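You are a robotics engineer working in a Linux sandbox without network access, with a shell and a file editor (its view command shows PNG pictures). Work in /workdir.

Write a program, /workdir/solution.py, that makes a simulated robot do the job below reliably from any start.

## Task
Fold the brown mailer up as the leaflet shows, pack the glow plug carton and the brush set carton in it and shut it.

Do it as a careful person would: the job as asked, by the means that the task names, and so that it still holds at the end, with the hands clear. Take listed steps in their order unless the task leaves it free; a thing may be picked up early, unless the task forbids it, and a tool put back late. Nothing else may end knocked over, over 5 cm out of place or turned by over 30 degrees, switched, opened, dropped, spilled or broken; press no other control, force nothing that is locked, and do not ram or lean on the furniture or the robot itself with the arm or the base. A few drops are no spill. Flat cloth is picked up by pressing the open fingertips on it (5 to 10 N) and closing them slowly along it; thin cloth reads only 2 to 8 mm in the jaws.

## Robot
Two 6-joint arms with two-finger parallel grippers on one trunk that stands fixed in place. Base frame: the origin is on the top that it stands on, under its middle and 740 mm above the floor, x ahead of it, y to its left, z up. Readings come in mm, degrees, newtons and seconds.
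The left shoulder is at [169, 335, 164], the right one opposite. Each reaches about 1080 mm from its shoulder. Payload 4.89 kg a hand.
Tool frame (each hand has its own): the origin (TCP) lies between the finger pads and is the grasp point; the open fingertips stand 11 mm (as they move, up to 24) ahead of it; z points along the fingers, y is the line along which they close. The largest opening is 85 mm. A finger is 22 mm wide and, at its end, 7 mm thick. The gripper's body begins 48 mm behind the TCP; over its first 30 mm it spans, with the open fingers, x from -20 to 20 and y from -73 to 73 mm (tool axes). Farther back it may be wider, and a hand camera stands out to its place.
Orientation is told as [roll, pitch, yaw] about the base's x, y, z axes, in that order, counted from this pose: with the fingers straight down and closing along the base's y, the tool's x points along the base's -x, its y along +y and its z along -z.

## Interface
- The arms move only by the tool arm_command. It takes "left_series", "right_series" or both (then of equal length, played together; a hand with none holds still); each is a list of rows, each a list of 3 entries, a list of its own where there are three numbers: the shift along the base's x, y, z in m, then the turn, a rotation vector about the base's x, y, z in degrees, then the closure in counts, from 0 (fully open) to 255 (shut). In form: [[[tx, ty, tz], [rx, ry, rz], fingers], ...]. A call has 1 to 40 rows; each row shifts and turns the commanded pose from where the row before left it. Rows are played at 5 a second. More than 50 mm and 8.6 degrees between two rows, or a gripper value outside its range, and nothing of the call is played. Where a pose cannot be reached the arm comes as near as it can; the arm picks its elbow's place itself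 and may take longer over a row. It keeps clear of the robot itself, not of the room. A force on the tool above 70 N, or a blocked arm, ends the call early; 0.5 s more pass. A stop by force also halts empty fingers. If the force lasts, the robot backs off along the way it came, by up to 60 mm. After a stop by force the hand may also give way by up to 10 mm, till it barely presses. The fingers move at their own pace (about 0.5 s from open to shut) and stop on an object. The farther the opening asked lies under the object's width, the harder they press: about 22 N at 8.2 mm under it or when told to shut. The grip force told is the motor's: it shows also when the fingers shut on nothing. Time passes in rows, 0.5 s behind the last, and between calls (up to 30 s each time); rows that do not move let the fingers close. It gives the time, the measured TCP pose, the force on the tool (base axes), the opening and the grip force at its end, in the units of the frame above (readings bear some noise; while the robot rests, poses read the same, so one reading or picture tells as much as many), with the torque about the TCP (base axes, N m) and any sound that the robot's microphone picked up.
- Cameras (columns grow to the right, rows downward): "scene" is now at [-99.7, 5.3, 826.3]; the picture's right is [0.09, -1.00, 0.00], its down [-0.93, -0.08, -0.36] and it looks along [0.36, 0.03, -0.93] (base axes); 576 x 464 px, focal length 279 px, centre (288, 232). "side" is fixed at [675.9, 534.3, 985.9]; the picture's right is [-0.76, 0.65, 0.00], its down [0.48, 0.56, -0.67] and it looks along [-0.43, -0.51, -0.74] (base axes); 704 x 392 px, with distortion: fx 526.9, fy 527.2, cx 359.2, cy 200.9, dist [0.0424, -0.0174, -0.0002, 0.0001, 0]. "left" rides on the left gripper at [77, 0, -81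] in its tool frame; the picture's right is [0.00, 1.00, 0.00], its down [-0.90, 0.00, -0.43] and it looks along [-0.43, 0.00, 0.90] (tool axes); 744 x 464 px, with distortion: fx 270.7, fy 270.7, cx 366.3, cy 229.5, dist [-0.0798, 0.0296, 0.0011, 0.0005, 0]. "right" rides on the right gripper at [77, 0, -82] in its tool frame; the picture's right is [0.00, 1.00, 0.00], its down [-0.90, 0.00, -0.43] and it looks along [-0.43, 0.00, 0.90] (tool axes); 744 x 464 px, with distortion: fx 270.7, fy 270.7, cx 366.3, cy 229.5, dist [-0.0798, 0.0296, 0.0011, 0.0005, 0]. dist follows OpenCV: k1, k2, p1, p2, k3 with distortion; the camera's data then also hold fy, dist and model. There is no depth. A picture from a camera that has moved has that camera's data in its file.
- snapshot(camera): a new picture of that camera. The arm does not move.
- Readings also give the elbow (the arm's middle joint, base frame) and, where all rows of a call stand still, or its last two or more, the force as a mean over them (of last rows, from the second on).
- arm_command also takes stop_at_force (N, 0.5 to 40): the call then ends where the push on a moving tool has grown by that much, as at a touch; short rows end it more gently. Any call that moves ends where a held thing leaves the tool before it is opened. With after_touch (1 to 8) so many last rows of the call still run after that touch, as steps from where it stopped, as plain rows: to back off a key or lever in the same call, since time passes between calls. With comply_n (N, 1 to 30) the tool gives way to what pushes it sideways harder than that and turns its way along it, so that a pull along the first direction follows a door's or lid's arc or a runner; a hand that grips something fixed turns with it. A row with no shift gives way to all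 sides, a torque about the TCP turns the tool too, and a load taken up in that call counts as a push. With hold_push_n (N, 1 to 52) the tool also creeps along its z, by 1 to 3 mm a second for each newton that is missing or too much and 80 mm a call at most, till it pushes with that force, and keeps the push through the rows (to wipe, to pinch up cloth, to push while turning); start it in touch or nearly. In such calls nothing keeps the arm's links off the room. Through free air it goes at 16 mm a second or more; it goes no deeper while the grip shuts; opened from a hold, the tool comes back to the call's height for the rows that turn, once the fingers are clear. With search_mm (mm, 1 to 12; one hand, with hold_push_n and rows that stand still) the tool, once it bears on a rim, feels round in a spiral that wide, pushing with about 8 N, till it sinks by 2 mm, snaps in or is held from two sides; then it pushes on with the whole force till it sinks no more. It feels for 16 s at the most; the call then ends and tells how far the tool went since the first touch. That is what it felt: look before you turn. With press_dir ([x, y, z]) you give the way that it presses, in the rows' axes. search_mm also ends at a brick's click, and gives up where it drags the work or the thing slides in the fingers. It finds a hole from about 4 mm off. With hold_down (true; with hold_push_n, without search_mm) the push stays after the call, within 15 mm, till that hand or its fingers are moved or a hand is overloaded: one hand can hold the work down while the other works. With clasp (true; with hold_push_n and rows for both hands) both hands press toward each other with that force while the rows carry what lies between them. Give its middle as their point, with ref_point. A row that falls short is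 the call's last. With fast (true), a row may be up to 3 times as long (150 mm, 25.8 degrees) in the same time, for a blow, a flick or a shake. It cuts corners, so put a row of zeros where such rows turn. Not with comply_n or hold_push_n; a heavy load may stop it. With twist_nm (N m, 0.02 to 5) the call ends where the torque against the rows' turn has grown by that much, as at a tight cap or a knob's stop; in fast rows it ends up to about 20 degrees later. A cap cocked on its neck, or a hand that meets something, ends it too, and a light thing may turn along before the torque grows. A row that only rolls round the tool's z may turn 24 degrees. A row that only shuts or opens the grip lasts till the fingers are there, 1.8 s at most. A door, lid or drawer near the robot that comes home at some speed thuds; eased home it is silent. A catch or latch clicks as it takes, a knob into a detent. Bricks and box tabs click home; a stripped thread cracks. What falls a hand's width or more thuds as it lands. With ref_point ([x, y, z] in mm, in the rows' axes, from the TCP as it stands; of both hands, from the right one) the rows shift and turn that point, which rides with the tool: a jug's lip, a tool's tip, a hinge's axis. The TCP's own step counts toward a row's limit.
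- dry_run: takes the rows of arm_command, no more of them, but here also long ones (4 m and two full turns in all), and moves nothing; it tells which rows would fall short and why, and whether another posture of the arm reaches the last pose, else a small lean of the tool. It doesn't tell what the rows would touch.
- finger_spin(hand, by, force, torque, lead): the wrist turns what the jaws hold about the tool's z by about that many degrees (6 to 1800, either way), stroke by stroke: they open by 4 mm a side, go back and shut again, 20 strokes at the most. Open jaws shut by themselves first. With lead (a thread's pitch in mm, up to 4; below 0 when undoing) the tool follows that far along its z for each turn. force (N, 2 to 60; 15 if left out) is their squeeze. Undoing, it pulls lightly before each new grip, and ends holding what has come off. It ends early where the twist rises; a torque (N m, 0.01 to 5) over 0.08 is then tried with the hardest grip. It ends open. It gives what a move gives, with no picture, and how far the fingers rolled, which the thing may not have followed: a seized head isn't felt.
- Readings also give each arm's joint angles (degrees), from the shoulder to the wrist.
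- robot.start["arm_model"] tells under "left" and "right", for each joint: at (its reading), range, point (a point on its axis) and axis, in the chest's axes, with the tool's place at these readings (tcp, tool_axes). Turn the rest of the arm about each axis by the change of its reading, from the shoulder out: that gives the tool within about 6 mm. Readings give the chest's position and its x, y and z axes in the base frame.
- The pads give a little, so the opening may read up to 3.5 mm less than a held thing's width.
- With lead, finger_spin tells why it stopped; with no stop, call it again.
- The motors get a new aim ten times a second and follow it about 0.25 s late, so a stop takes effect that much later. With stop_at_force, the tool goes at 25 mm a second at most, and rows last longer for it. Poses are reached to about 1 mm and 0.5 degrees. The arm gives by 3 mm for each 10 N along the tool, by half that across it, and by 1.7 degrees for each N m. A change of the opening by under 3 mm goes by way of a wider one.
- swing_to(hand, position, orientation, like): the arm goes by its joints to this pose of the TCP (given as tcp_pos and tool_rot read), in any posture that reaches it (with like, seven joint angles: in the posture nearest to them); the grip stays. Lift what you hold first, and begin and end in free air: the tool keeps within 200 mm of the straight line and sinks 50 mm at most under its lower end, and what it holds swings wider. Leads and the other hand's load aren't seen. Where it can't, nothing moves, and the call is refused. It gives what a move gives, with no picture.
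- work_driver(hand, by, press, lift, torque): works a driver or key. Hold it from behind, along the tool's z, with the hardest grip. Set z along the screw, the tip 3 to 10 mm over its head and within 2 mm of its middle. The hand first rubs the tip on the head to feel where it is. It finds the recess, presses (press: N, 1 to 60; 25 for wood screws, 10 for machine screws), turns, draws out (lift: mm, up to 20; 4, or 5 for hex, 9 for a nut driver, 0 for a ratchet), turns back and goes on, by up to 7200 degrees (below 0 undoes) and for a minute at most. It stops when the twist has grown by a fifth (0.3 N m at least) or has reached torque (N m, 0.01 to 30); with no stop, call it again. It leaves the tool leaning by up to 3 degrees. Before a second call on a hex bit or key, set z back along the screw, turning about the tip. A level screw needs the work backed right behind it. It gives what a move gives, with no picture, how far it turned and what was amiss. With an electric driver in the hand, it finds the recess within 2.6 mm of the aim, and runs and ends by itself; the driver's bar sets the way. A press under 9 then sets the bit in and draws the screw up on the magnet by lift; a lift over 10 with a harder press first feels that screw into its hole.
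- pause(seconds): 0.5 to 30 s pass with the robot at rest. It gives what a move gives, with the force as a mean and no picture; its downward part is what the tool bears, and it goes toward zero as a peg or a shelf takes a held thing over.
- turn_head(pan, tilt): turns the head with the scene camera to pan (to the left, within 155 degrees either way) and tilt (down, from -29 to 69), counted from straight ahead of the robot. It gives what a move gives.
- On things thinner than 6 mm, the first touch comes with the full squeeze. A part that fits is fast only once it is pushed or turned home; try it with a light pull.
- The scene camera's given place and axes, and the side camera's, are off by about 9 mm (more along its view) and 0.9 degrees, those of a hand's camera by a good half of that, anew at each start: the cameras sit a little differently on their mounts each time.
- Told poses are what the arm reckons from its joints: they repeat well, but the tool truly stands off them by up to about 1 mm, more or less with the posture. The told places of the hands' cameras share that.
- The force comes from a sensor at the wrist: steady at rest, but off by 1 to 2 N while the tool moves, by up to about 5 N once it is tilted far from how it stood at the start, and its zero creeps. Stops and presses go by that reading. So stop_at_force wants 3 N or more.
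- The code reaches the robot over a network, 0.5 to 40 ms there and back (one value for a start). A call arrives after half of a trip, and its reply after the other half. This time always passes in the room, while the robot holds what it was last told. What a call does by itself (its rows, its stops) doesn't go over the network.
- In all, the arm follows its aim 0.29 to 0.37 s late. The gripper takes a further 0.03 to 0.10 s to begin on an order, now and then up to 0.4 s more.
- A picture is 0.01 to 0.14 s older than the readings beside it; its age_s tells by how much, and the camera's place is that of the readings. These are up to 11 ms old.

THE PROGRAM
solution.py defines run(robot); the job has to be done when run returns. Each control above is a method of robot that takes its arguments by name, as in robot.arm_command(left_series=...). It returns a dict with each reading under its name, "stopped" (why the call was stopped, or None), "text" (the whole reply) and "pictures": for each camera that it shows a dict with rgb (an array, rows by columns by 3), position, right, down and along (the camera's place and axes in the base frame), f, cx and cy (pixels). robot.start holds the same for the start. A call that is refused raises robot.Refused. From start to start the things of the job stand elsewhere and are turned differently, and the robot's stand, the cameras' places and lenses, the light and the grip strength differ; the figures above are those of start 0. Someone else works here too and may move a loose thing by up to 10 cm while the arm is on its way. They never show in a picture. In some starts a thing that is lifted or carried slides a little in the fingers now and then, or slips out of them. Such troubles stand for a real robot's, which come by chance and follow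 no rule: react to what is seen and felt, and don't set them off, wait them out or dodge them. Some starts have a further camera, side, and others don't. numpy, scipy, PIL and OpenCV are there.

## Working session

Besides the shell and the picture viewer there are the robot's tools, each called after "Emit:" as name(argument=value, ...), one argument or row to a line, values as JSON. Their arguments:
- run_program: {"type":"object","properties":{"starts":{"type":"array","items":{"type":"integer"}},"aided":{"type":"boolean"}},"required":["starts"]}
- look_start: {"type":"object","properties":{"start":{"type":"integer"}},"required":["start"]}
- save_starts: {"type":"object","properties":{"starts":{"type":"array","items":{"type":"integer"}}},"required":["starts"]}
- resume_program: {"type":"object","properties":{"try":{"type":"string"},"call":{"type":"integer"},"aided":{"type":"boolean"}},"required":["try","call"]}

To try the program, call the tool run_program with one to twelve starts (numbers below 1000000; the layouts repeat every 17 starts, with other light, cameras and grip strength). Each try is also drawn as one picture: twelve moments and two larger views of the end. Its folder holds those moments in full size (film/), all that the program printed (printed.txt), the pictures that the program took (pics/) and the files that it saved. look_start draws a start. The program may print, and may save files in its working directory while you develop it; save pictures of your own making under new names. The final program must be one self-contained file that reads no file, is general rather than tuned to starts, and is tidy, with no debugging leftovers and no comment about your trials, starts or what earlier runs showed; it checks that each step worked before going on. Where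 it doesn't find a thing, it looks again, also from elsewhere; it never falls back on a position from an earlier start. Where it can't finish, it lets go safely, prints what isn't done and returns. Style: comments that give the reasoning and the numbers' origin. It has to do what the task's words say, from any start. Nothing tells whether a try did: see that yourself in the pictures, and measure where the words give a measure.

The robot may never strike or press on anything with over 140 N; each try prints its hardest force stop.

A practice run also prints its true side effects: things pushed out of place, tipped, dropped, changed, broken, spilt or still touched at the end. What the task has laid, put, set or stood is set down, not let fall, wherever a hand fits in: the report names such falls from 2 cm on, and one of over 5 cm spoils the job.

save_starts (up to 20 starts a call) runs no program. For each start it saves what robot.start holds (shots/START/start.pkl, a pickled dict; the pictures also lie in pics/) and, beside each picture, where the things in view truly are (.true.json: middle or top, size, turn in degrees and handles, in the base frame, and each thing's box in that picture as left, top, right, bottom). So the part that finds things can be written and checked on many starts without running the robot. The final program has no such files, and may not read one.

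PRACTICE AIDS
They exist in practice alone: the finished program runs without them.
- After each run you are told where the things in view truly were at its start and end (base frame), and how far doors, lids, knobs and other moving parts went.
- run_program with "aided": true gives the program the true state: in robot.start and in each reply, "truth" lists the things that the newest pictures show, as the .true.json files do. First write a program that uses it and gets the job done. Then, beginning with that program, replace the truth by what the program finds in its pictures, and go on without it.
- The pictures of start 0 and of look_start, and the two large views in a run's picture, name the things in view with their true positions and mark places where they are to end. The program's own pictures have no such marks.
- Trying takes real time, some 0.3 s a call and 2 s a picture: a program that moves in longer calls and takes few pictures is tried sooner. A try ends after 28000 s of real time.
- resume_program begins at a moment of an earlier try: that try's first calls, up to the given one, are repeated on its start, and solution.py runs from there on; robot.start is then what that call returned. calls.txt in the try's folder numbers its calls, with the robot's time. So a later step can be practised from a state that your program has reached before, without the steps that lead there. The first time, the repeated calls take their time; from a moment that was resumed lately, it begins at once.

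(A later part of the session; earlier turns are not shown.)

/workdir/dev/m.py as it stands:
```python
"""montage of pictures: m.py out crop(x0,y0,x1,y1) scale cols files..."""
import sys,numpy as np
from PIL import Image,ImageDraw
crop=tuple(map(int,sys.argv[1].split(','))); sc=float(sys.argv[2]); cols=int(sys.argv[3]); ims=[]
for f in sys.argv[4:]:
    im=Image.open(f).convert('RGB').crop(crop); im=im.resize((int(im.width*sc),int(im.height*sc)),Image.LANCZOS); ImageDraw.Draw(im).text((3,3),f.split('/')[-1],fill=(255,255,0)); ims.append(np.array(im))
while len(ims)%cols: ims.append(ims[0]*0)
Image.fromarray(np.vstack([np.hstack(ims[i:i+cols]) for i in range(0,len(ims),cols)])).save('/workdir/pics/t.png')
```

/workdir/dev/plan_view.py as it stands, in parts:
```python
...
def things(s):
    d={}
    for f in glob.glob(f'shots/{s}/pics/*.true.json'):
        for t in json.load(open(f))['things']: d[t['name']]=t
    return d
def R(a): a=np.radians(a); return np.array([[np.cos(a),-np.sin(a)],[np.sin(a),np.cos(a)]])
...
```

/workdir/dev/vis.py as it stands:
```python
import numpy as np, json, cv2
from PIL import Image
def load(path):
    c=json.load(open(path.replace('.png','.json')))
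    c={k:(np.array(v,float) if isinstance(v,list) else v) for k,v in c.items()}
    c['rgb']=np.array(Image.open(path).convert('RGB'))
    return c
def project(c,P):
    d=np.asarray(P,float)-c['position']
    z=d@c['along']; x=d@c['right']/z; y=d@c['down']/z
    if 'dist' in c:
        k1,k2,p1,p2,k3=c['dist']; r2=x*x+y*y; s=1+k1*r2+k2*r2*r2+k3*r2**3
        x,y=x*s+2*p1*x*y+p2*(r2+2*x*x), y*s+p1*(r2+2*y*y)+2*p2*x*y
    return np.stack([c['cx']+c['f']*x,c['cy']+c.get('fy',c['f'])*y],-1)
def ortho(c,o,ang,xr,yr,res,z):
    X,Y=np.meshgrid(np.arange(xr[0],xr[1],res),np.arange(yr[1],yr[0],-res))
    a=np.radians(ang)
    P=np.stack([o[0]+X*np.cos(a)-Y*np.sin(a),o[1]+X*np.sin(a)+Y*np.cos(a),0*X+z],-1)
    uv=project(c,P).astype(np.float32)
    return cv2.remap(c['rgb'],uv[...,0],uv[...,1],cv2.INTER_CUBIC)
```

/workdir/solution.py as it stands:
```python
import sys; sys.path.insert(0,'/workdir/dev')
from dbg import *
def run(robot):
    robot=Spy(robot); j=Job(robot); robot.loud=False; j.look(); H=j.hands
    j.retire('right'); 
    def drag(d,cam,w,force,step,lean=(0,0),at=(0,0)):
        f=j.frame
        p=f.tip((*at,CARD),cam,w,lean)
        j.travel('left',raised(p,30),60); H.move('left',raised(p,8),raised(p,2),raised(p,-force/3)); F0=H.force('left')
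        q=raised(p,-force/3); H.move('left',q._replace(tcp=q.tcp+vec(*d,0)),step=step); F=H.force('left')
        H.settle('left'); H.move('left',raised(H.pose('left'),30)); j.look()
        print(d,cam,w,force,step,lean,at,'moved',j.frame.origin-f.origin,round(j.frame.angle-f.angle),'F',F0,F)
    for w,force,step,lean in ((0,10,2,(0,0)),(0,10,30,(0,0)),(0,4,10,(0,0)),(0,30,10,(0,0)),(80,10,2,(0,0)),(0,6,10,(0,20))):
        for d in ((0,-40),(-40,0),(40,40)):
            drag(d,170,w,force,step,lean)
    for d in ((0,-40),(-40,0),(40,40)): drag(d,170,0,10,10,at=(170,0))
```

View /workdir/pics/plans.png

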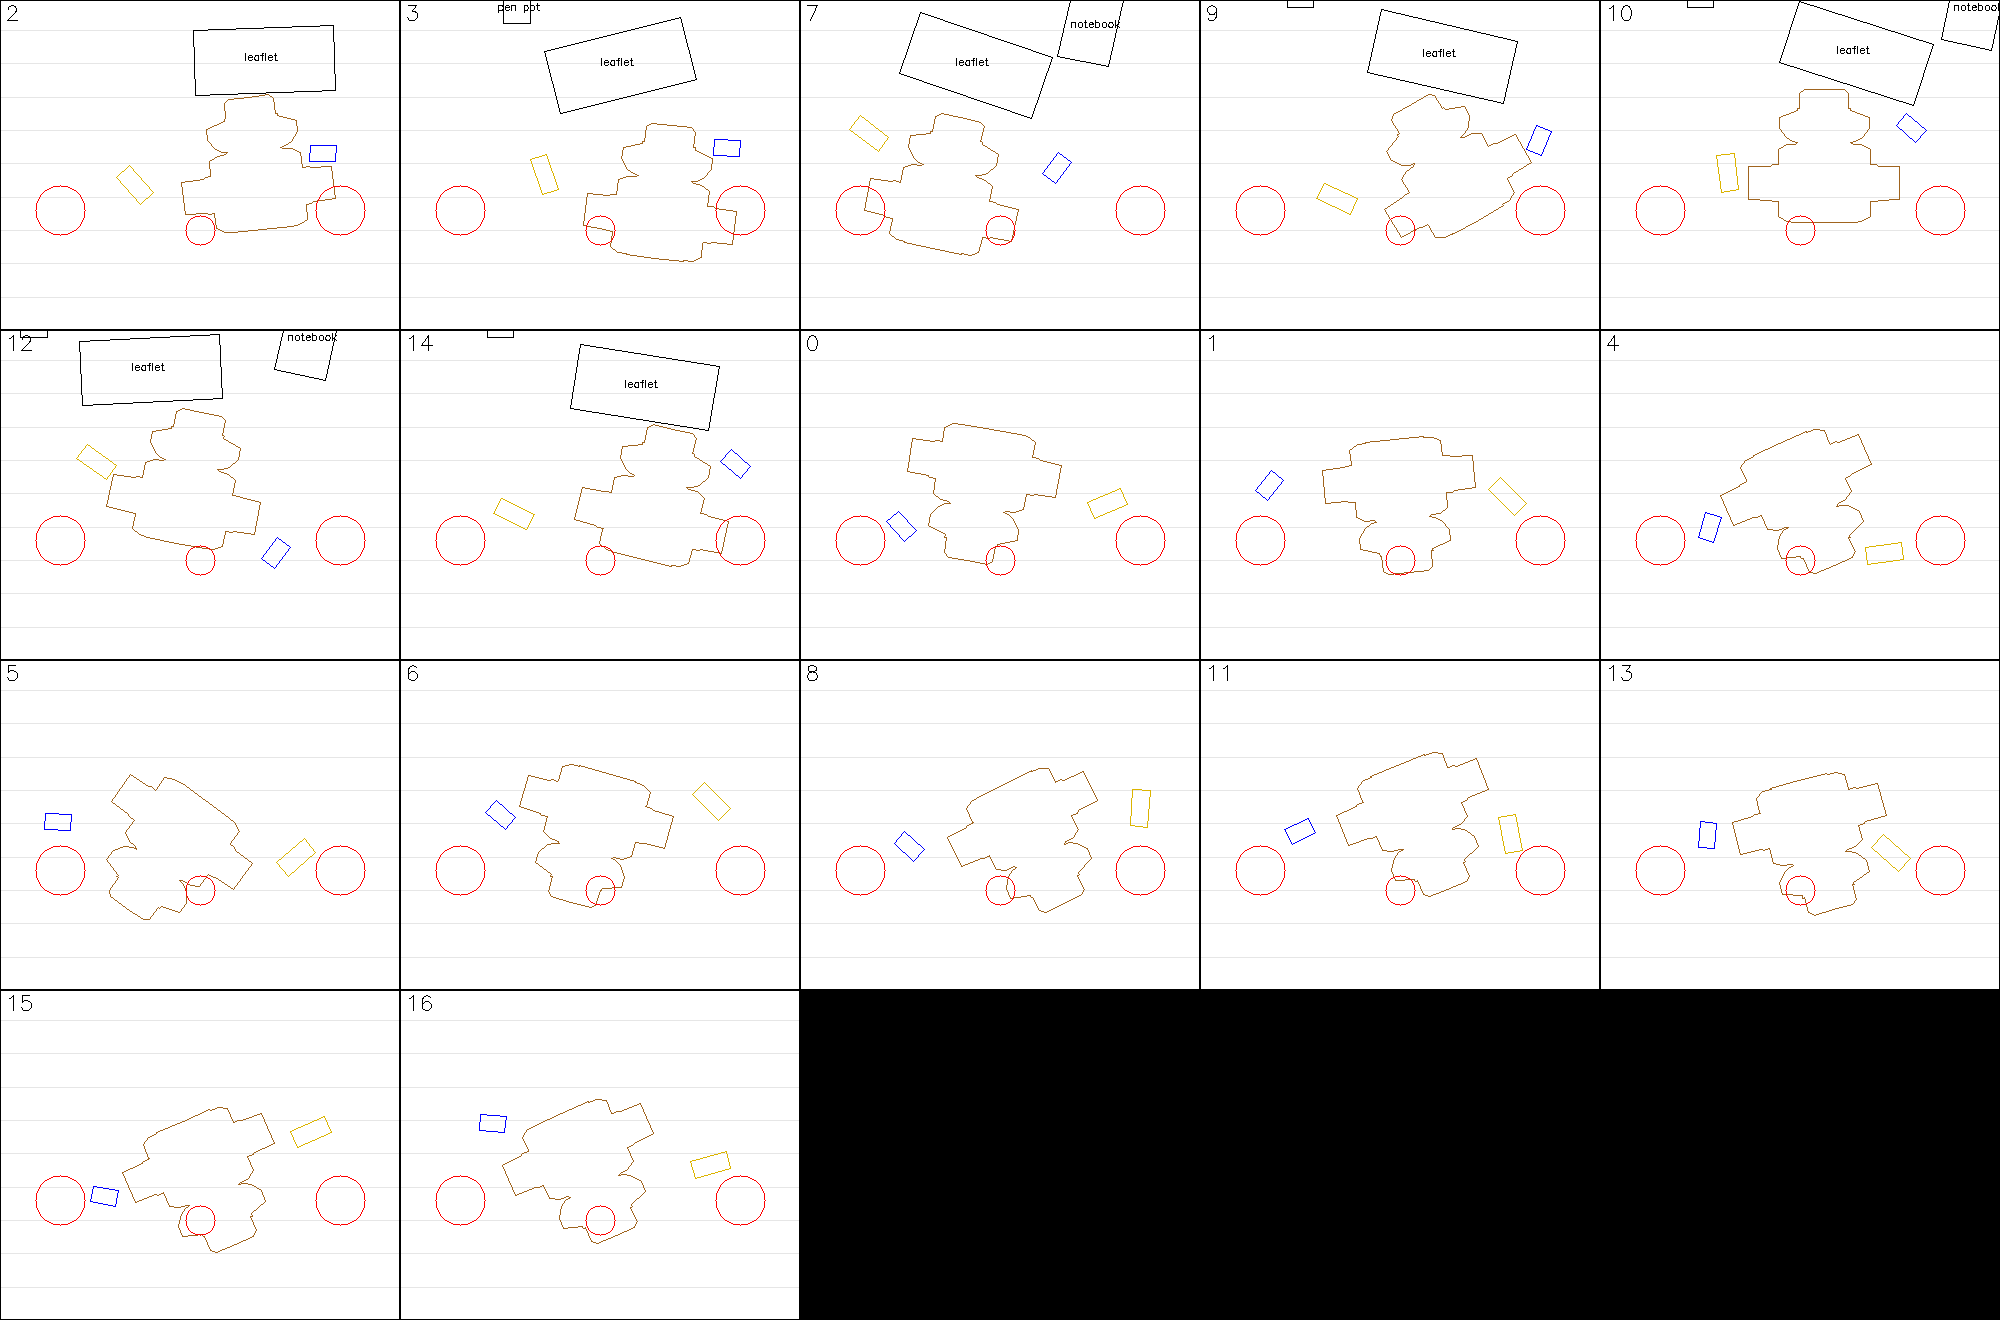

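```bash
cd /workdir; grep -l lift_edge runs/*/solution.py; f=$(grep -l lift_edge runs/*/solution.py | tail -1); cat $f; head -75 $(dirname $f)/log.txt | cut -c1-140
```

```text
runs/036_start12/solution.py
import sys; sys.path.insert(0,'/workdir/dev')
from dbg import *
def run(robot):
    robot=Spy(robot); j=Job(robot); j.look(); H=j.hands; f=j.frame; robot.show=True
    j.lift_edge('left',f,'inner',-5,90,80,15); j.look(); f=j.frame
    rise,over,home=roll_way(f)
    H.move('left',raised(H.pose('left'),50),raised(rise[0],30),rise[1])
    H.move('left',*rise[2:],step=15); j.look()
    H.move('left',*over[:3],step=10); j.look()
    H.move('left',*over[3:],step=10); j.look()
    H.move('left',*home[:2],step=6); j.look()
    H.move('left',*home[2:],step=6); j.look()
    H.move('left',*[f.tip((-15,87.3,29),180,0,(-7,0))]*3); j.look()
    H.grip('left',25); H.move('left',withdrawn(H.pose('left'),100)); j.look()
#1 scene front=78 fe-=-6 back=79 fe+=90 be-=-9 be+=84 at[236.0, -51.0, 2.0] -37 tilt0
#2 254s l19 tip[ -5.6 245.  100.6] F[-0.4 -0.3  1.1] w0.0 oF[ 1.9 -3.9 23.6] el128 j7 -105 
#3 255s l2 tip[ -5.2 244.8  12.5] F[ 0.1 -0.3  0.9] w0.0 oF[ 2.  -4.4 23.1] el134 j7 -105 
#4 257s l3 tip[ -5.1 245.1   0.5] F[-1.4 -0.5  5.3] w0.0 oF[ 2.1 -4.  25.9] el135 j7 -105 
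#5 258s l3 tip[ -4.8 236.3   0.8] F[0.3 9.4 2.4] w0.0 oF[ 2.2 -3.7 25.7] el135 j7 -104 
#6 259s l1 tip[ -4.8 236.3   0.9] F[ 0.2 13.8  3. ] w0.0 oF[ 1.9 -3.5 25.9] el135 j7 -104 
#7 262s l13 tip[ -4.6 182.7  59.7] F[-0.3  2.   0.9] w0.0 oF[ 1.5 -4.6 26.2] el131 j7 -106 
#8 264s l2 tip[ -5.1 184.4  91.5] F[-0.2  0.4 -0.3] w0.0 oF[ 2.  -4.6 26. ] el129 j7 -107 
#9 scene front=78 fe-=-6 back=79 i+=28 be-=-9 fe+=90 be+=84 at[236.0, -52.0, 2.0] -37 tilt0
#10 268s l17 tip[-15.2 241.4  13.7] F[ 0.3 -0.5  1.4] w0.0 oF[ 1.6 -4.3 26.5] el140 j7 -30 
#11 272s l17 tip[-15.3  68.3 105.1] F[0.9 0.6 1.4] w0.0 oF[ 1.5 -4.3 26.3] el133 j7 -2 
#12 scene i+=51 front=78 t+=9 fe-=-6 fe+=90 back=79 o+=81 be+=87 be-=-9 tuck=78 at[236.0, -51.0, 2.0] -37 tilt0
#13 274s l5 tip[-14.1  78.6  70.4] F[-0.2 -0.5  2.5] w50.4 oF[ 1.5 -4.3 26.3] el136 j7 -4 
#14 scene i+=81 t+=12 front=78 fe+=90 o+=82 be+=87 fe-=-6 back=79 be-=-9 at[236.0, -51.0, 2.0] -37 tilt0
#15 275s l3 tip[-13.7  78.6  50.4] F[-0.2 -1.5  7.1] w51.2 oF[ 1.3 -4.1 26.2] el137 j7 -1 
#16 scene t+=10 i+=108 fe+=93 o+=85 front=78 be+=88 fe-=-6 back=79 be-=-9 at[236.0, -51.0, 2.0] -37 tilt0
#17 276s l3 tip[-13.9  76.   50.1] F[ -8.7 -16.6  42.8] w44.0 oF[ 1.5 -3.8 25.7] el134 j7 5 
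#18 scene t+=3 i+=119 fe+=94 o+=87 front=79 be+=89 fe-=-6 back=79 be-=-9 at[236.0, -51.0, 2.0] -37 tilt0
#19 277s l2 tip[-14.1  80.8  41.4] F[ 0.1  6.5 -0.7] w19.2 oF[-0.1 -4.1  7.7] el134 j7 6 stopped in row 2 (right hand): the force on the too
```

```bash
cd /workdir; for f in runs/03[0-3]*/solution.py; do echo "== $f"; cat $f | cut -c1-200; done | head -120
```

```text
== runs/030_start12/solution.py
import sys; sys.path.insert(0,'/workdir/dev')
from lib import *
def run(robot):
    b=Bot(robot); b.snap(); h='left'
    t=Fold(b,h,(0,159),90,67,True)
    b.go(h,t.at(75,100),t.at(75,15),t.at(60,15),t.at(40,35))
    for a in (90,110,130,145,160,172):
        b.go(h,t.polar(45,a-8,1.5),t.polar(45,a,1.5),tag=f'a{a}',show=True); b.snap('side'); 
    b.go(h,*[t.polar(45,a,4) for a in (150,130,110,90,70)],t.at(30,100))
    b.snap('side'); b.snap('left')
== runs/031_start12/solution.py
import sys; sys.path.insert(0,'/workdir/dev')
from lib import *
def run(robot):
    b=Bot(robot); b.snap(); f=b.f
    roll(b,'left',1)
    b.snap('scene'); b.snap('left')
== runs/032_start12/solution.py
import sys; sys.path.insert(0,'/workdir/dev')
from lib import *
def run(robot):
    b=Bot(robot); b.snap(); h='right'
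    t=Fold(b,'right',(-54,-45),180,65); t.cam=-90; t.off=(0,-7)
    def back(): b.go(h,*[t.polar(50,a,4) for a in (130,110,90,60)],v=25); b.snap('side')
    def fwd(a): b.go(h,*[t.polar(50,k,1.5) for k in (70,90,110,130,a)],v=25,show=True); b.snap('side')
    robot.pause(seconds=20); b.snap('side'); back()
    for i in range(2): fwd(147); back()
    robot.pause(seconds=5); b.snap('side')
== runs/033_start12/solution.py
import sys; sys.path.insert(0,'/workdir/dev')
from lib import *
def run(robot):
    b=Bot(robot); b.snap(); h='right'
    t=Fold(b,'right',(-54,-45),180,65); t.cam=-90; t.off=(0,-7)
    b.go(h,*[t.at(65*cosd(a)+1.5,min(65*sind(a)-12,50)) for a in (30,45,60,75)],v=20)
    def back(): b.go(h,*[t.polar(50,a,4) for a in (125,105,85,60)],v=25); b.snap('side')
    def fwd(a): b.go(h,*[t.polar(50,k,1.5) for k in (80,95,110,125,a)],v=25,show=True); b.snap('side')
    for s in (0,2,4,8,16,30):
        fwd(139); print('dwell',s)
        if s: robot.pause(seconds=s)
        back()
    robot.pause(seconds=20); b.snap('side')
```

```bash
cd /workdir; sed -n '/^class Fold/,$p' dev/lib.py | cut -c1-220; grep -l "tuck\|TF" runs/02*/solution.py; 
```

```text
class Fold:
    """panel of length L that lies from the point hinge (X,Y) along azimuth az"""
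    def __init__(s,b,h,hinge,az,L,cam_out=False):
        s.b,s.h,s.L=b,h,L; s.o=A(hinge[0],hinge[1],1.5); s.e=heading(az)
        s.az=az; s.lean=0; s.cam=az if cam_out else az+180; s.off=(-11 if cam_out else 11,0)
    def at(s,u,z): return s.b.f.tip(s.o+u*s.e+z*Z,s.cam,0,s.lean,s.az,off=s.off)
    def polar(s,r,a,n=0): return s.at(r*cosd(a)+n*sind(a),r*sind(a)-n*cosd(a))
    def u(s): return (s.b.tip(s.h,s.off)-s.o)@s.e
    def lift(s,preload,top,up=100,hover=-0.3,clear=6,low=12,tilt=0):
        b,h,L=s.b,s.h,s.L
        b.go(h,s.at(L+clear,up),s.at(L+clear,low),tag='over')
        b.go(h,s.at(L+clear,-6),stop_at_force=3,v=4,tag='table')
        s.o[2]=b.tip(h)[2]+1.5; z0=-1.5+hover
        b.go(h,s.at(L+clear,z0),s.at(L-8,z0),stop_at_force=4,v=2,tag='edge')
        u=s.u(); print('edge off %.1f z0 %.1f'%(u-L,s.o[2]-1.5)); s.o+=(u-L)*s.e
        b.go(h,s.at(L-preload,z0-0.5),v=4,tag='preload',show=True)
        way=[]
        for a in [3,7,12,18]+list(np.linspace(25,top,int((top-25)/7.5)+1)):
            s.lean=tilt*a/top; way.append(s.polar(L-preload,a,1.5))
        b.go(h,*way,tag='lift',show=True)
        if np.linalg.norm(b.F(h))<1: b.snap(); raise Exception('slipped')
        b.go(h,s.polar(L+6,top,1.5),s.polar(L+25,top,1.5),tag='release')
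    def push(s,rest,top,back,r=None,up=None):
        b,h,L=s.b,s.h,s.L; r=r or L-15
        P=lambda a: s.at(L*cosd(a)+1.5,min(L*sind(a)-12,r)) if a<90 else s.polar(r,a,1.5)
        z=max(L*sind(rest-8)-12,4); u=L*cosd(rest-12)+10
        b.go(h,s.at(u,up or z+70),s.at(u,z),tag='behind')
        b.go(h,*[P(a) for a in np.linspace(rest,top,int((top-rest)/7)+1)],v=20,tag='push',show=True)
        b.go(h,*[s.polar(r,a,4) for a in np.linspace(top,90,4)],s.at(L*cosd(back)+12,r),s.at(L*cosd(back)+12,L+30),v=25,tag='back')

def fold_ear(b,h,sx,sy,top=140,lean=28,xw=58):
    f=b.f; T=lambda X,Y,z: f.tip((sx*X,sy*Y,z),sy*90,0,lean,sy*90)
    along=lambda X,Y,z,d: T(X,Y+d*sind(lean),z+d*cosd(lean))
    x0=xw+32
    b.go(h,T(x0,165,110),T(x0,150,24),T(x0,128,24),tag='ear0')
    way=[T(xw-38*sind(a),87+38*cosd(a),24) for a in np.arange(-15,top-17,12)]
    b.go(h,*way,v=15,tag='ear',show=True)
    b.go(h,T(14,90,24),T(8,125,24),T(8,150,110),v=25,tag='ear2')

def roll(b,h,sy,rest=35,X=-10,lean=0,cam=180):
    f=b.f; w=42
    def T(Y,z,w=w): return f.tip((X,sy*(Y+w/2+3.5),z),cam,w,lean,180)   # Y: middle of the inner fingertip
    L=135
    b.go(h,T(90+L*cosd(rest-12)+15,150),T(90+L*cosd(rest-12)+15,L*sind(rest-8)-12),tag='behind')
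    way=[T(90.5+L*cosd(a)+7,min(L*sind(a)-12,108)) for a in np.arange(rest,91,11)]
    b.go(h,*way,v=20,tag='raise',show=True); b.snap('side')
    way=[T(87-36*sind(a)+5*cosd(a),67+36*cosd(a)+3*sind(a)) for a in np.arange(0,91,15)]
    b.go(h,*way,v=20,tag='over',show=True); b.snap('side')
    b.go(h,T(51.5,55),T(53,40),T(56,28),v=8,tag='down',show=True); b.snap('side')
    way=[f.tip((X,sy*(96-k/2),28),cam,k,lean,180) for k in (34,28,22,17)]
    b.go(h,*way,tag='close',show=True); b.snap('side')
    b.go(h,*[f.tip((X,sy*87.5,28),cam,0,lean,180)]*3,tag='pinch',show=True); b.snap('side')
    b.go(h,*[f.tip((X,sy*87.5,30),cam,25,lean,180)]*2,f.tip((X-120*sind(lean),sy*87.5,150),cam,25,lean,180),tag='off',show=True)

class Fake:
    class Refused(Exception): pass
    def __init__(s,frame,poses,leaflet=None):
        s.p={h:[p.tcp.copy(),tool(p.cam,p.lean),p.w] for h,p in poses.items()}; s.t=0
        s.start=s.read(); s.start['truth']=[dict(name='brown mailer',centre=list(frame.o),yaw=frame.ang-90)]+([dict(name='leaflet',centre=leaflet[:2],yaw=leaflet[2])] if leaflet else [])
    def read(s):
        r=dict(stopped=None,text='',time=s.t,pictures={c:None for c in('scene','side','left','right')})
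        for h,(p,R,w) in s.p.items():
            r.update({h+'_tcp_pos':p.copy(),h+'_tool_rot':Rot.from_matrix(R@np.diag([-1.,1,-1])).as_euler('xyz',degrees=True),h+'_force':[0,0,1.5],h+'_gripper_width':round(w),h+'_finger_force':0})
        return r
    def snapshot(s,camera): return s.read()
    def arm_command(s,left_series=None,right_series=None,**kw):
        for h,rows in (('left',left_series),('right',right_series)):
            for d,rv,c in rows or []:
                P=s.p[h]; P[0]=P[0]+1000*np.array(d); P[1]=Rot.from_rotvec(rv,degrees=True).as_matrix()@P[1]; P[2]=85.2*(1-c/255); s.t+=.2
            if rows and 'stop_at_force' in kw: P[0]=P[0]-6*unit(d)
        return s.read()


def bite(t,force,clear=8,low=12,up=100):
    """fingertip onto the table beside the edge, then against it till it pushes with force; returns the commanded u"""
    b,h,L=t.b,t.h,t.L
    b.go(h,t.at(L+clear,up),t.at(L+clear,low),tag='over'); F0=b.F(h)
    b.go(h,t.at(L+clear,-6),stop_at_force=3,v=4,tag='table')
    t.o[2]=b.tip(h)[2]+1.5; u=L-force/3+1
    for i in range(6):
        b.go(h,t.at(u,-1.8),v=5,tag='bite'); F=(b.F(h)-F0)@b.f.M@t.e
        print('bite u-L %.1f true %.1f F %.1f Fz %.1f'%(u-L,t.u()-L,F,b.F(h)[2]))
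        if F>force-2 or isinstance(b.robot,Fake): break
        u-=min((force-F)/2.8,3)
    t.o+=(t.u()+F/7-L)*t.e
    return F
def lift_side(b,h,sy,top=80):
    t=Fold(b,h,(0,sy*155.5),sy*90,70.5,True); L=t.L
    bite(t,14); pre=5.5
    way=[]
    for a in [3,7,12,18]+list(np.linspace(25,top,int((top-25)/7.5)+1)):
        t.lean=15*a/top; way.append(t.polar(L-pre-1.5*a/top,a*0.96,1.5))
    b.go(h,*way[:7],tag='lift1',show=True); b.snap('side')
    b.go(h,*way[7:],tag='lift2',show=True); b.snap('side')
    b.go(h,t.polar(L+6,top,1.5),t.polar(L+25,top,1.5),tag='release'); b.snap('side')

def roll(b,h,sy,X=-5,cam=180):
    def T(Y,z,w,lean): return b.f.tip((X,sy*Y,z),cam,w,lean,sy*90,off=(0,-sy*(w/2+3.5)*(1 if cam==180 else -1)))   # middle of the inner fingertip
    def go(way,tag,**k): b.go(h,*way,tag=tag,show=True,**k); b.snap('side')
    b.go(h,T(238,110,0,20),T(238,15,0,20),tag='behind')
    go([T(216,18,0,20),T(202,36,0,20),T(190,53,0,20)],'A1',v=12)
    go([T(93+110*cosd(a),110*sind(a),0,20) for a in range(35,71,7)],'A2',v=15)
    go([T(93+110*cosd(a),110*sind(a),0,20) for a in range(77,106,7)],'A3',v=15)
    go([T(56,100,20,20),T(53,90,40,20),T(52,80,50,20),T(52,70,50,20)],'B2',v=10)
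    go([T(52,55,50,15),T(55,42,46,8)],'B3',v=8)
    go([T(62,34,36,3),T(70,30,22,0)],'B4',v=6)
    go([T(76,30,15,0)]+[b.f.tip((X,sy*87.3,29),cam,0)]*3,'pinch',v=6)
    go([b.f.tip((X,sy*87.3,32),cam,25)]*2+[b.f.tip((X,sy*87.3,130),cam,25)],'off')
```

```bash
cd /workdir; cat > dev/maps.py <<'EOF'
import sys; sys.path.insert(0,'/workdir/dev')
from vis import *
tiles=[]
for s in [2,3,7,9,10,12,14,0,1,4,5,6,8,11,13,15,16]:
    c=load(f'shots/{s}/pics/000_scene.png')
    im=ortho(c,(0,0),90,(-850,850),(-750,450),4.25,0)[::-1,::-1].copy()
    P=lambda x,y:(int((850-y)/4.25),int((750-x)/4.25))
    for y in (420,-420): cv2.circle(im,P(60,y),int(296/4.25),(255,0,0))
    cv2.putText(im,str(s),(5,20),0,0.7,(255,0,0),2); tiles.append(im)
tiles+=[tiles[0]*0]*3
Image.fromarray(np.vstack([np.hstack(tiles[i:i+5]) for i in range(0,20,5)])).save('pics/t.png')
EOF
python3 dev/maps.py; python3 -c "
import pickle
d=pickle.load(open('shots/12/start.pkl','rb')); print([ (j['range']) for j in d['arm_model']['right']['joints']] if 'joints' in d['arm_model']['right'] else d['arm_model']['right'])
for s in range(17):
    d=pickle.load(open(f'shots/{s}/start.pkl','rb')); print(s,d['head pan, tilt'] if 'head pan, tilt' in d else '',d['left_tcp_pos'],d['right_tcp_pos'],list(d['pictures']))
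"
```

```text
{'at': [25.1, 16.66, 0.0, 72.47, 89.25, 90.03, 25.06], 'range': [[-170.0, 170.0], [-95.0, 112.0], [0.0, 0.0], [2.0, 164.0], [-66.0, 273.0], [-170.0, 170.0], [-175.0, 175.0]], 'point': [[60.0, -420.0, 0.0], [1.5, -295.0, 0.0], [1.5, -295.0, 0.0], [167.4, -362.0, 407.2], [522.3, -195.7, 413.1], [468.5, -80.7, 413.1], [559.2, -38.2, 313.3]], 'axis': [[0.0, 0.0, 1.0], [-0.4242, 0.9056, 0.0], [0.0, 0.0, 0.0], [-0.4242, 0.9056, 0.0], [0.4242, -0.9056, 0.0], [-0.9056, -0.4242, -0.0021], [0.0021, 0.0005, -1.0]], 'slides': [False, False, False, False, False, False, False], 'tcp': [559.5, -38.2, 171.3], 'tool_axes': [[-1.0, -0.0007, -0.0021], [-0.0007, 1.0, 0.0005], [0.0021, 0.0005, -1.0]]}
0 [5.0, 68.8] [412.2, 654.9, 330.4] [549.2, -115.3, 336.4] ['scene', 'right', 'left', 'side']
1 [-0.4, 64.8] [402.7, 822.7, 234.3] [530.5, -183.4, 295.8] ['scene', 'right', 'left', 'side']
2 [-13.9, 70.2] [382.2, -67.3, 277.0] [138.2, -785.2, 270.2] ['scene', 'right', 'left', 'side']
3 [-11.9, 71.7] [560.1, -25.6, 327.7] [175.1, -815.2, 300.4] ['scene', 'right', 'left', 'side']
4 [0.8, 71.7] [392.3, 638.1, 408.7] [405.9, -589.7, 359.6] ['scene', 'right', 'left', 'side']
5 [4.3, 71.7] [277.4, 895.9, 338.4] [474.4, -7.3, 325.6] ['scene', 'right', 'left', 'side']
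6 [4.8, 61.3] [529.3, 185.4, 289.3] [582.1, -245.3, 332.4] ['scene', 'right', 'left', 'side']
7 [7.4, 60.4] [160.9, 801.9, 241.2] [388.9, 3.1, 232.5] ['scene', 'right', 'left', 'side']
8 [4.8, 56.8] [643.4, 76.0, 269.4] [291.5, -894.3, 315.1] ['scene', 'right', 'left', 'side']
9 [-19.5, 68.8] [560.2, -13.7, 316.5] [152.0, -793.8, 242.5] ['scene', 'right', 'left', 'side']
10 [-6.0, 67.8] [554.3, 85.4, 309.7] [490.8, -543.2, 300.1] ['scene', 'right', 'left', 'side']
11 [-6.7, 68.2] [584.2, 126.7, 304.6] [276.3, -732.2, 276.1] ['scene', 'right', 'left', 'side']
12 [3.1, 71.7] [489.8, 440.1, 277.3] [559.3, -38.3, 335.2] ['scene', 'right', 'left', 'side']
13 [-14.9, 67.4] [538.8, 156.4, 273.5] [406.4, -641.1, 339.2] ['scene', 'right', 'left', 'side']
14 [-2.2, 69.3] [561.1, -0.8, 306.7] [163.6, -803.1, 262.5] ['scene', 'right', 'left', 'side']
15 [7.7, 61.7] [406.3, 603.7, 386.9] [632.7, -225.6, 315.5] ['scene', 'right', 'left', 'side']
16 [-1.2, 68.4] [623.7, 447.7, 242.9] [551.1, -106.1, 266.5] ['scene', 'right', 'left', 'side']
```

View /workdir/pics/t.png

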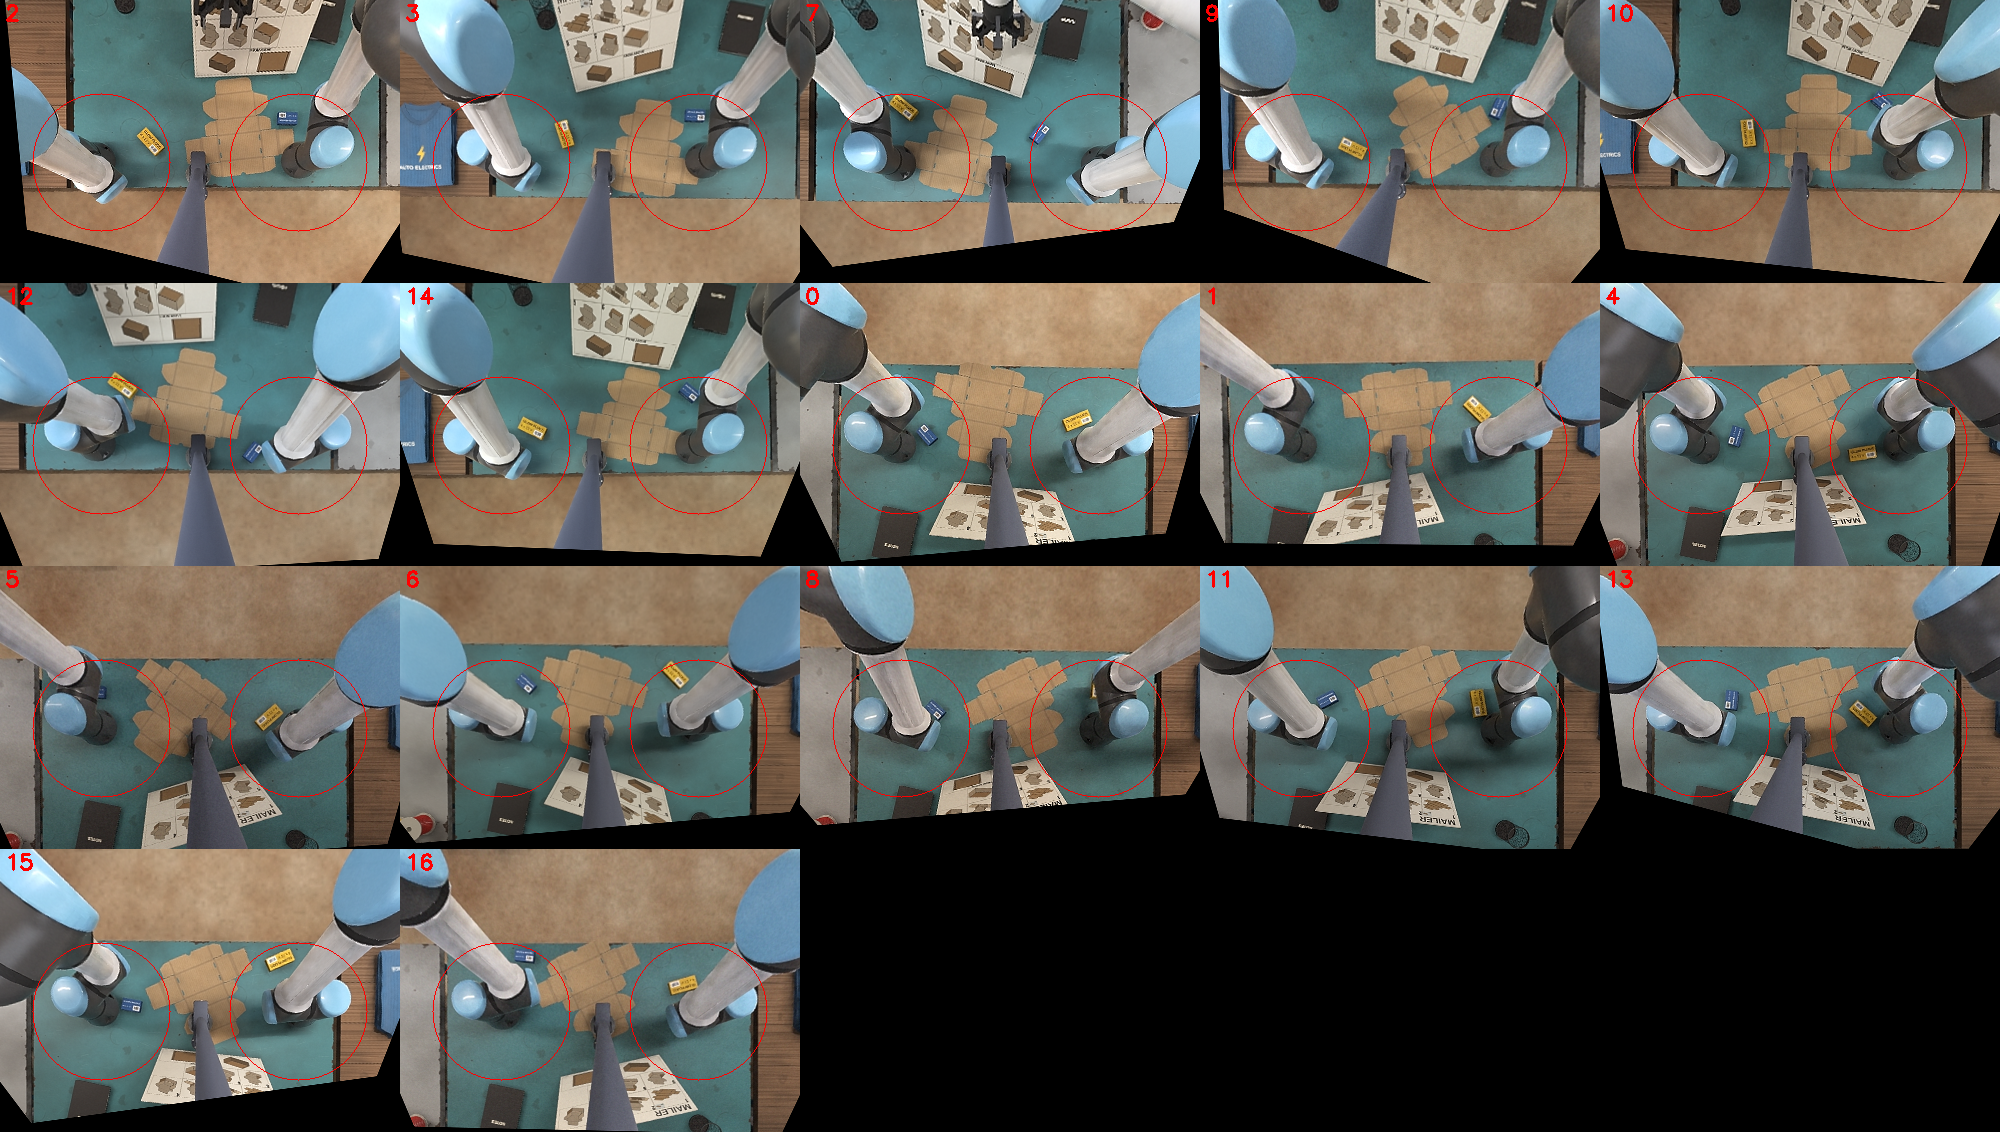

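```bash
cd /workdir; cat > dev/colours.py <<'EOF'
import sys; sys.path.insert(0,'/workdir/dev')
from vis import *
from plan_view import things,R,out
import os
np.set_printoptions(precision=2,suppress=True,linewidth=200)
import colorsys
S={}
for s in range(17):
    T=things(s)
    for cam in ('scene','left','right'):
        c=load(f'shots/{s}/pics/000_{cam}.png'); im=c['rgb'].astype(float); H,W=im.shape[:2]
        hsv=cv2.cvtColor(c['rgb'],cv2.COLOR_RGB2HSV_FULL).astype(float); hsv[...,0]*=360/256
        def samp(P):
            z=(P-c['position'])@c['along']; d=(P-c['position']); 
            uv=project(c,P).round().astype(int); ok=(z>50)&(np.hypot(d@c['right'],d@c['down'])<1.5*z)&(uv[:,0]>=0)&(uv[:,0]<W)&(uv[:,1]>=0)&(uv[:,1]<H)
            return hsv[uv[ok,1],uv[ok,0]]
        m=T['brown mailer']; g=np.stack(np.meshgrid(np.arange(-90,100,10),np.arange(-100,100,10)),-1).reshape(-1,2)
        v=samp(np.c_[m['centre'][:2]+g@R(m['yaw']+90).T,0*g[:,0]+3])
        if len(v)>200: S.setdefault(('card',cam=='scene'),[]).append(np.median(v,0))
        k=(hsv[...,0]>150)&(hsv[...,0]<198)&(hsv[...,1]>60)
        if k.sum()>8000: S.setdefault(('teal',cam=='scene'),[]).append(np.median(hsv[k],0))
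        for n,(h0,h1) in (('glow plug carton',(35,70)),('brush set carton',(200,250))):
            if n in T:
                t=T[n]; g=np.stack(np.meshgrid(*[np.linspace(-.4,.4,15)*a for a in t['size'][:2]]),-1).reshape(-1,2)
                v=samp(np.c_[t['centre'][:2]+g@R(t['yaw']).T,0*g[:,0]+18]); v=v[(v[:,0]>h0)&(v[:,0]<h1)&(v[:,1]>120)]
                if len(v)>40: S.setdefault((n,cam=='scene'),[]).append(np.median(v,0))
for k,v in S.items(): v=np.array(v); print(k,len(v),'min',v.min(0),'med',np.median(v,0),'max',v.max(0))
EOF
python3 dev/colours.py; python3 dev/m.py 0,0,704,392 0.55 5 shots/{0,1,2,3,4,5,7,8,9,12}/pics/000_side.png
```

```text
('card', True) 17 min [ 29.53  88.   134.  ] med [ 32.34 101.   172.  ] max [ 35.16 109.   183.  ]
('teal', True) 17 min [174.38  71.    91.  ] med [180.  78. 110.] max [187.03  98.   130.  ]
('glow plug carton', True) 16 min [ 37.97 170.   129.  ] med [ 41.48 174.5  194.  ] max [ 43.59 191.   240.  ]
('brush set carton', True) 13 min [215.16 128.    89.5 ] med [216.56 137.5  123.  ] max [219.38 145.   154.  ]
('teal', False) 27 min [170.16  65.    86.  ] med [181.41  76.   126.  ] max [188.44 112.   156.  ]
('brush set carton', False) 7 min [215.16 125.    95.  ] med [216.56 132.5  135.  ] max [219.38 145.5  162.  ]
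('glow plug carton', False) 4 min [ 37.97 165.   131.  ] med [ 43.59 176.   181.25] max [ 46.41 189.   253.  ]
```

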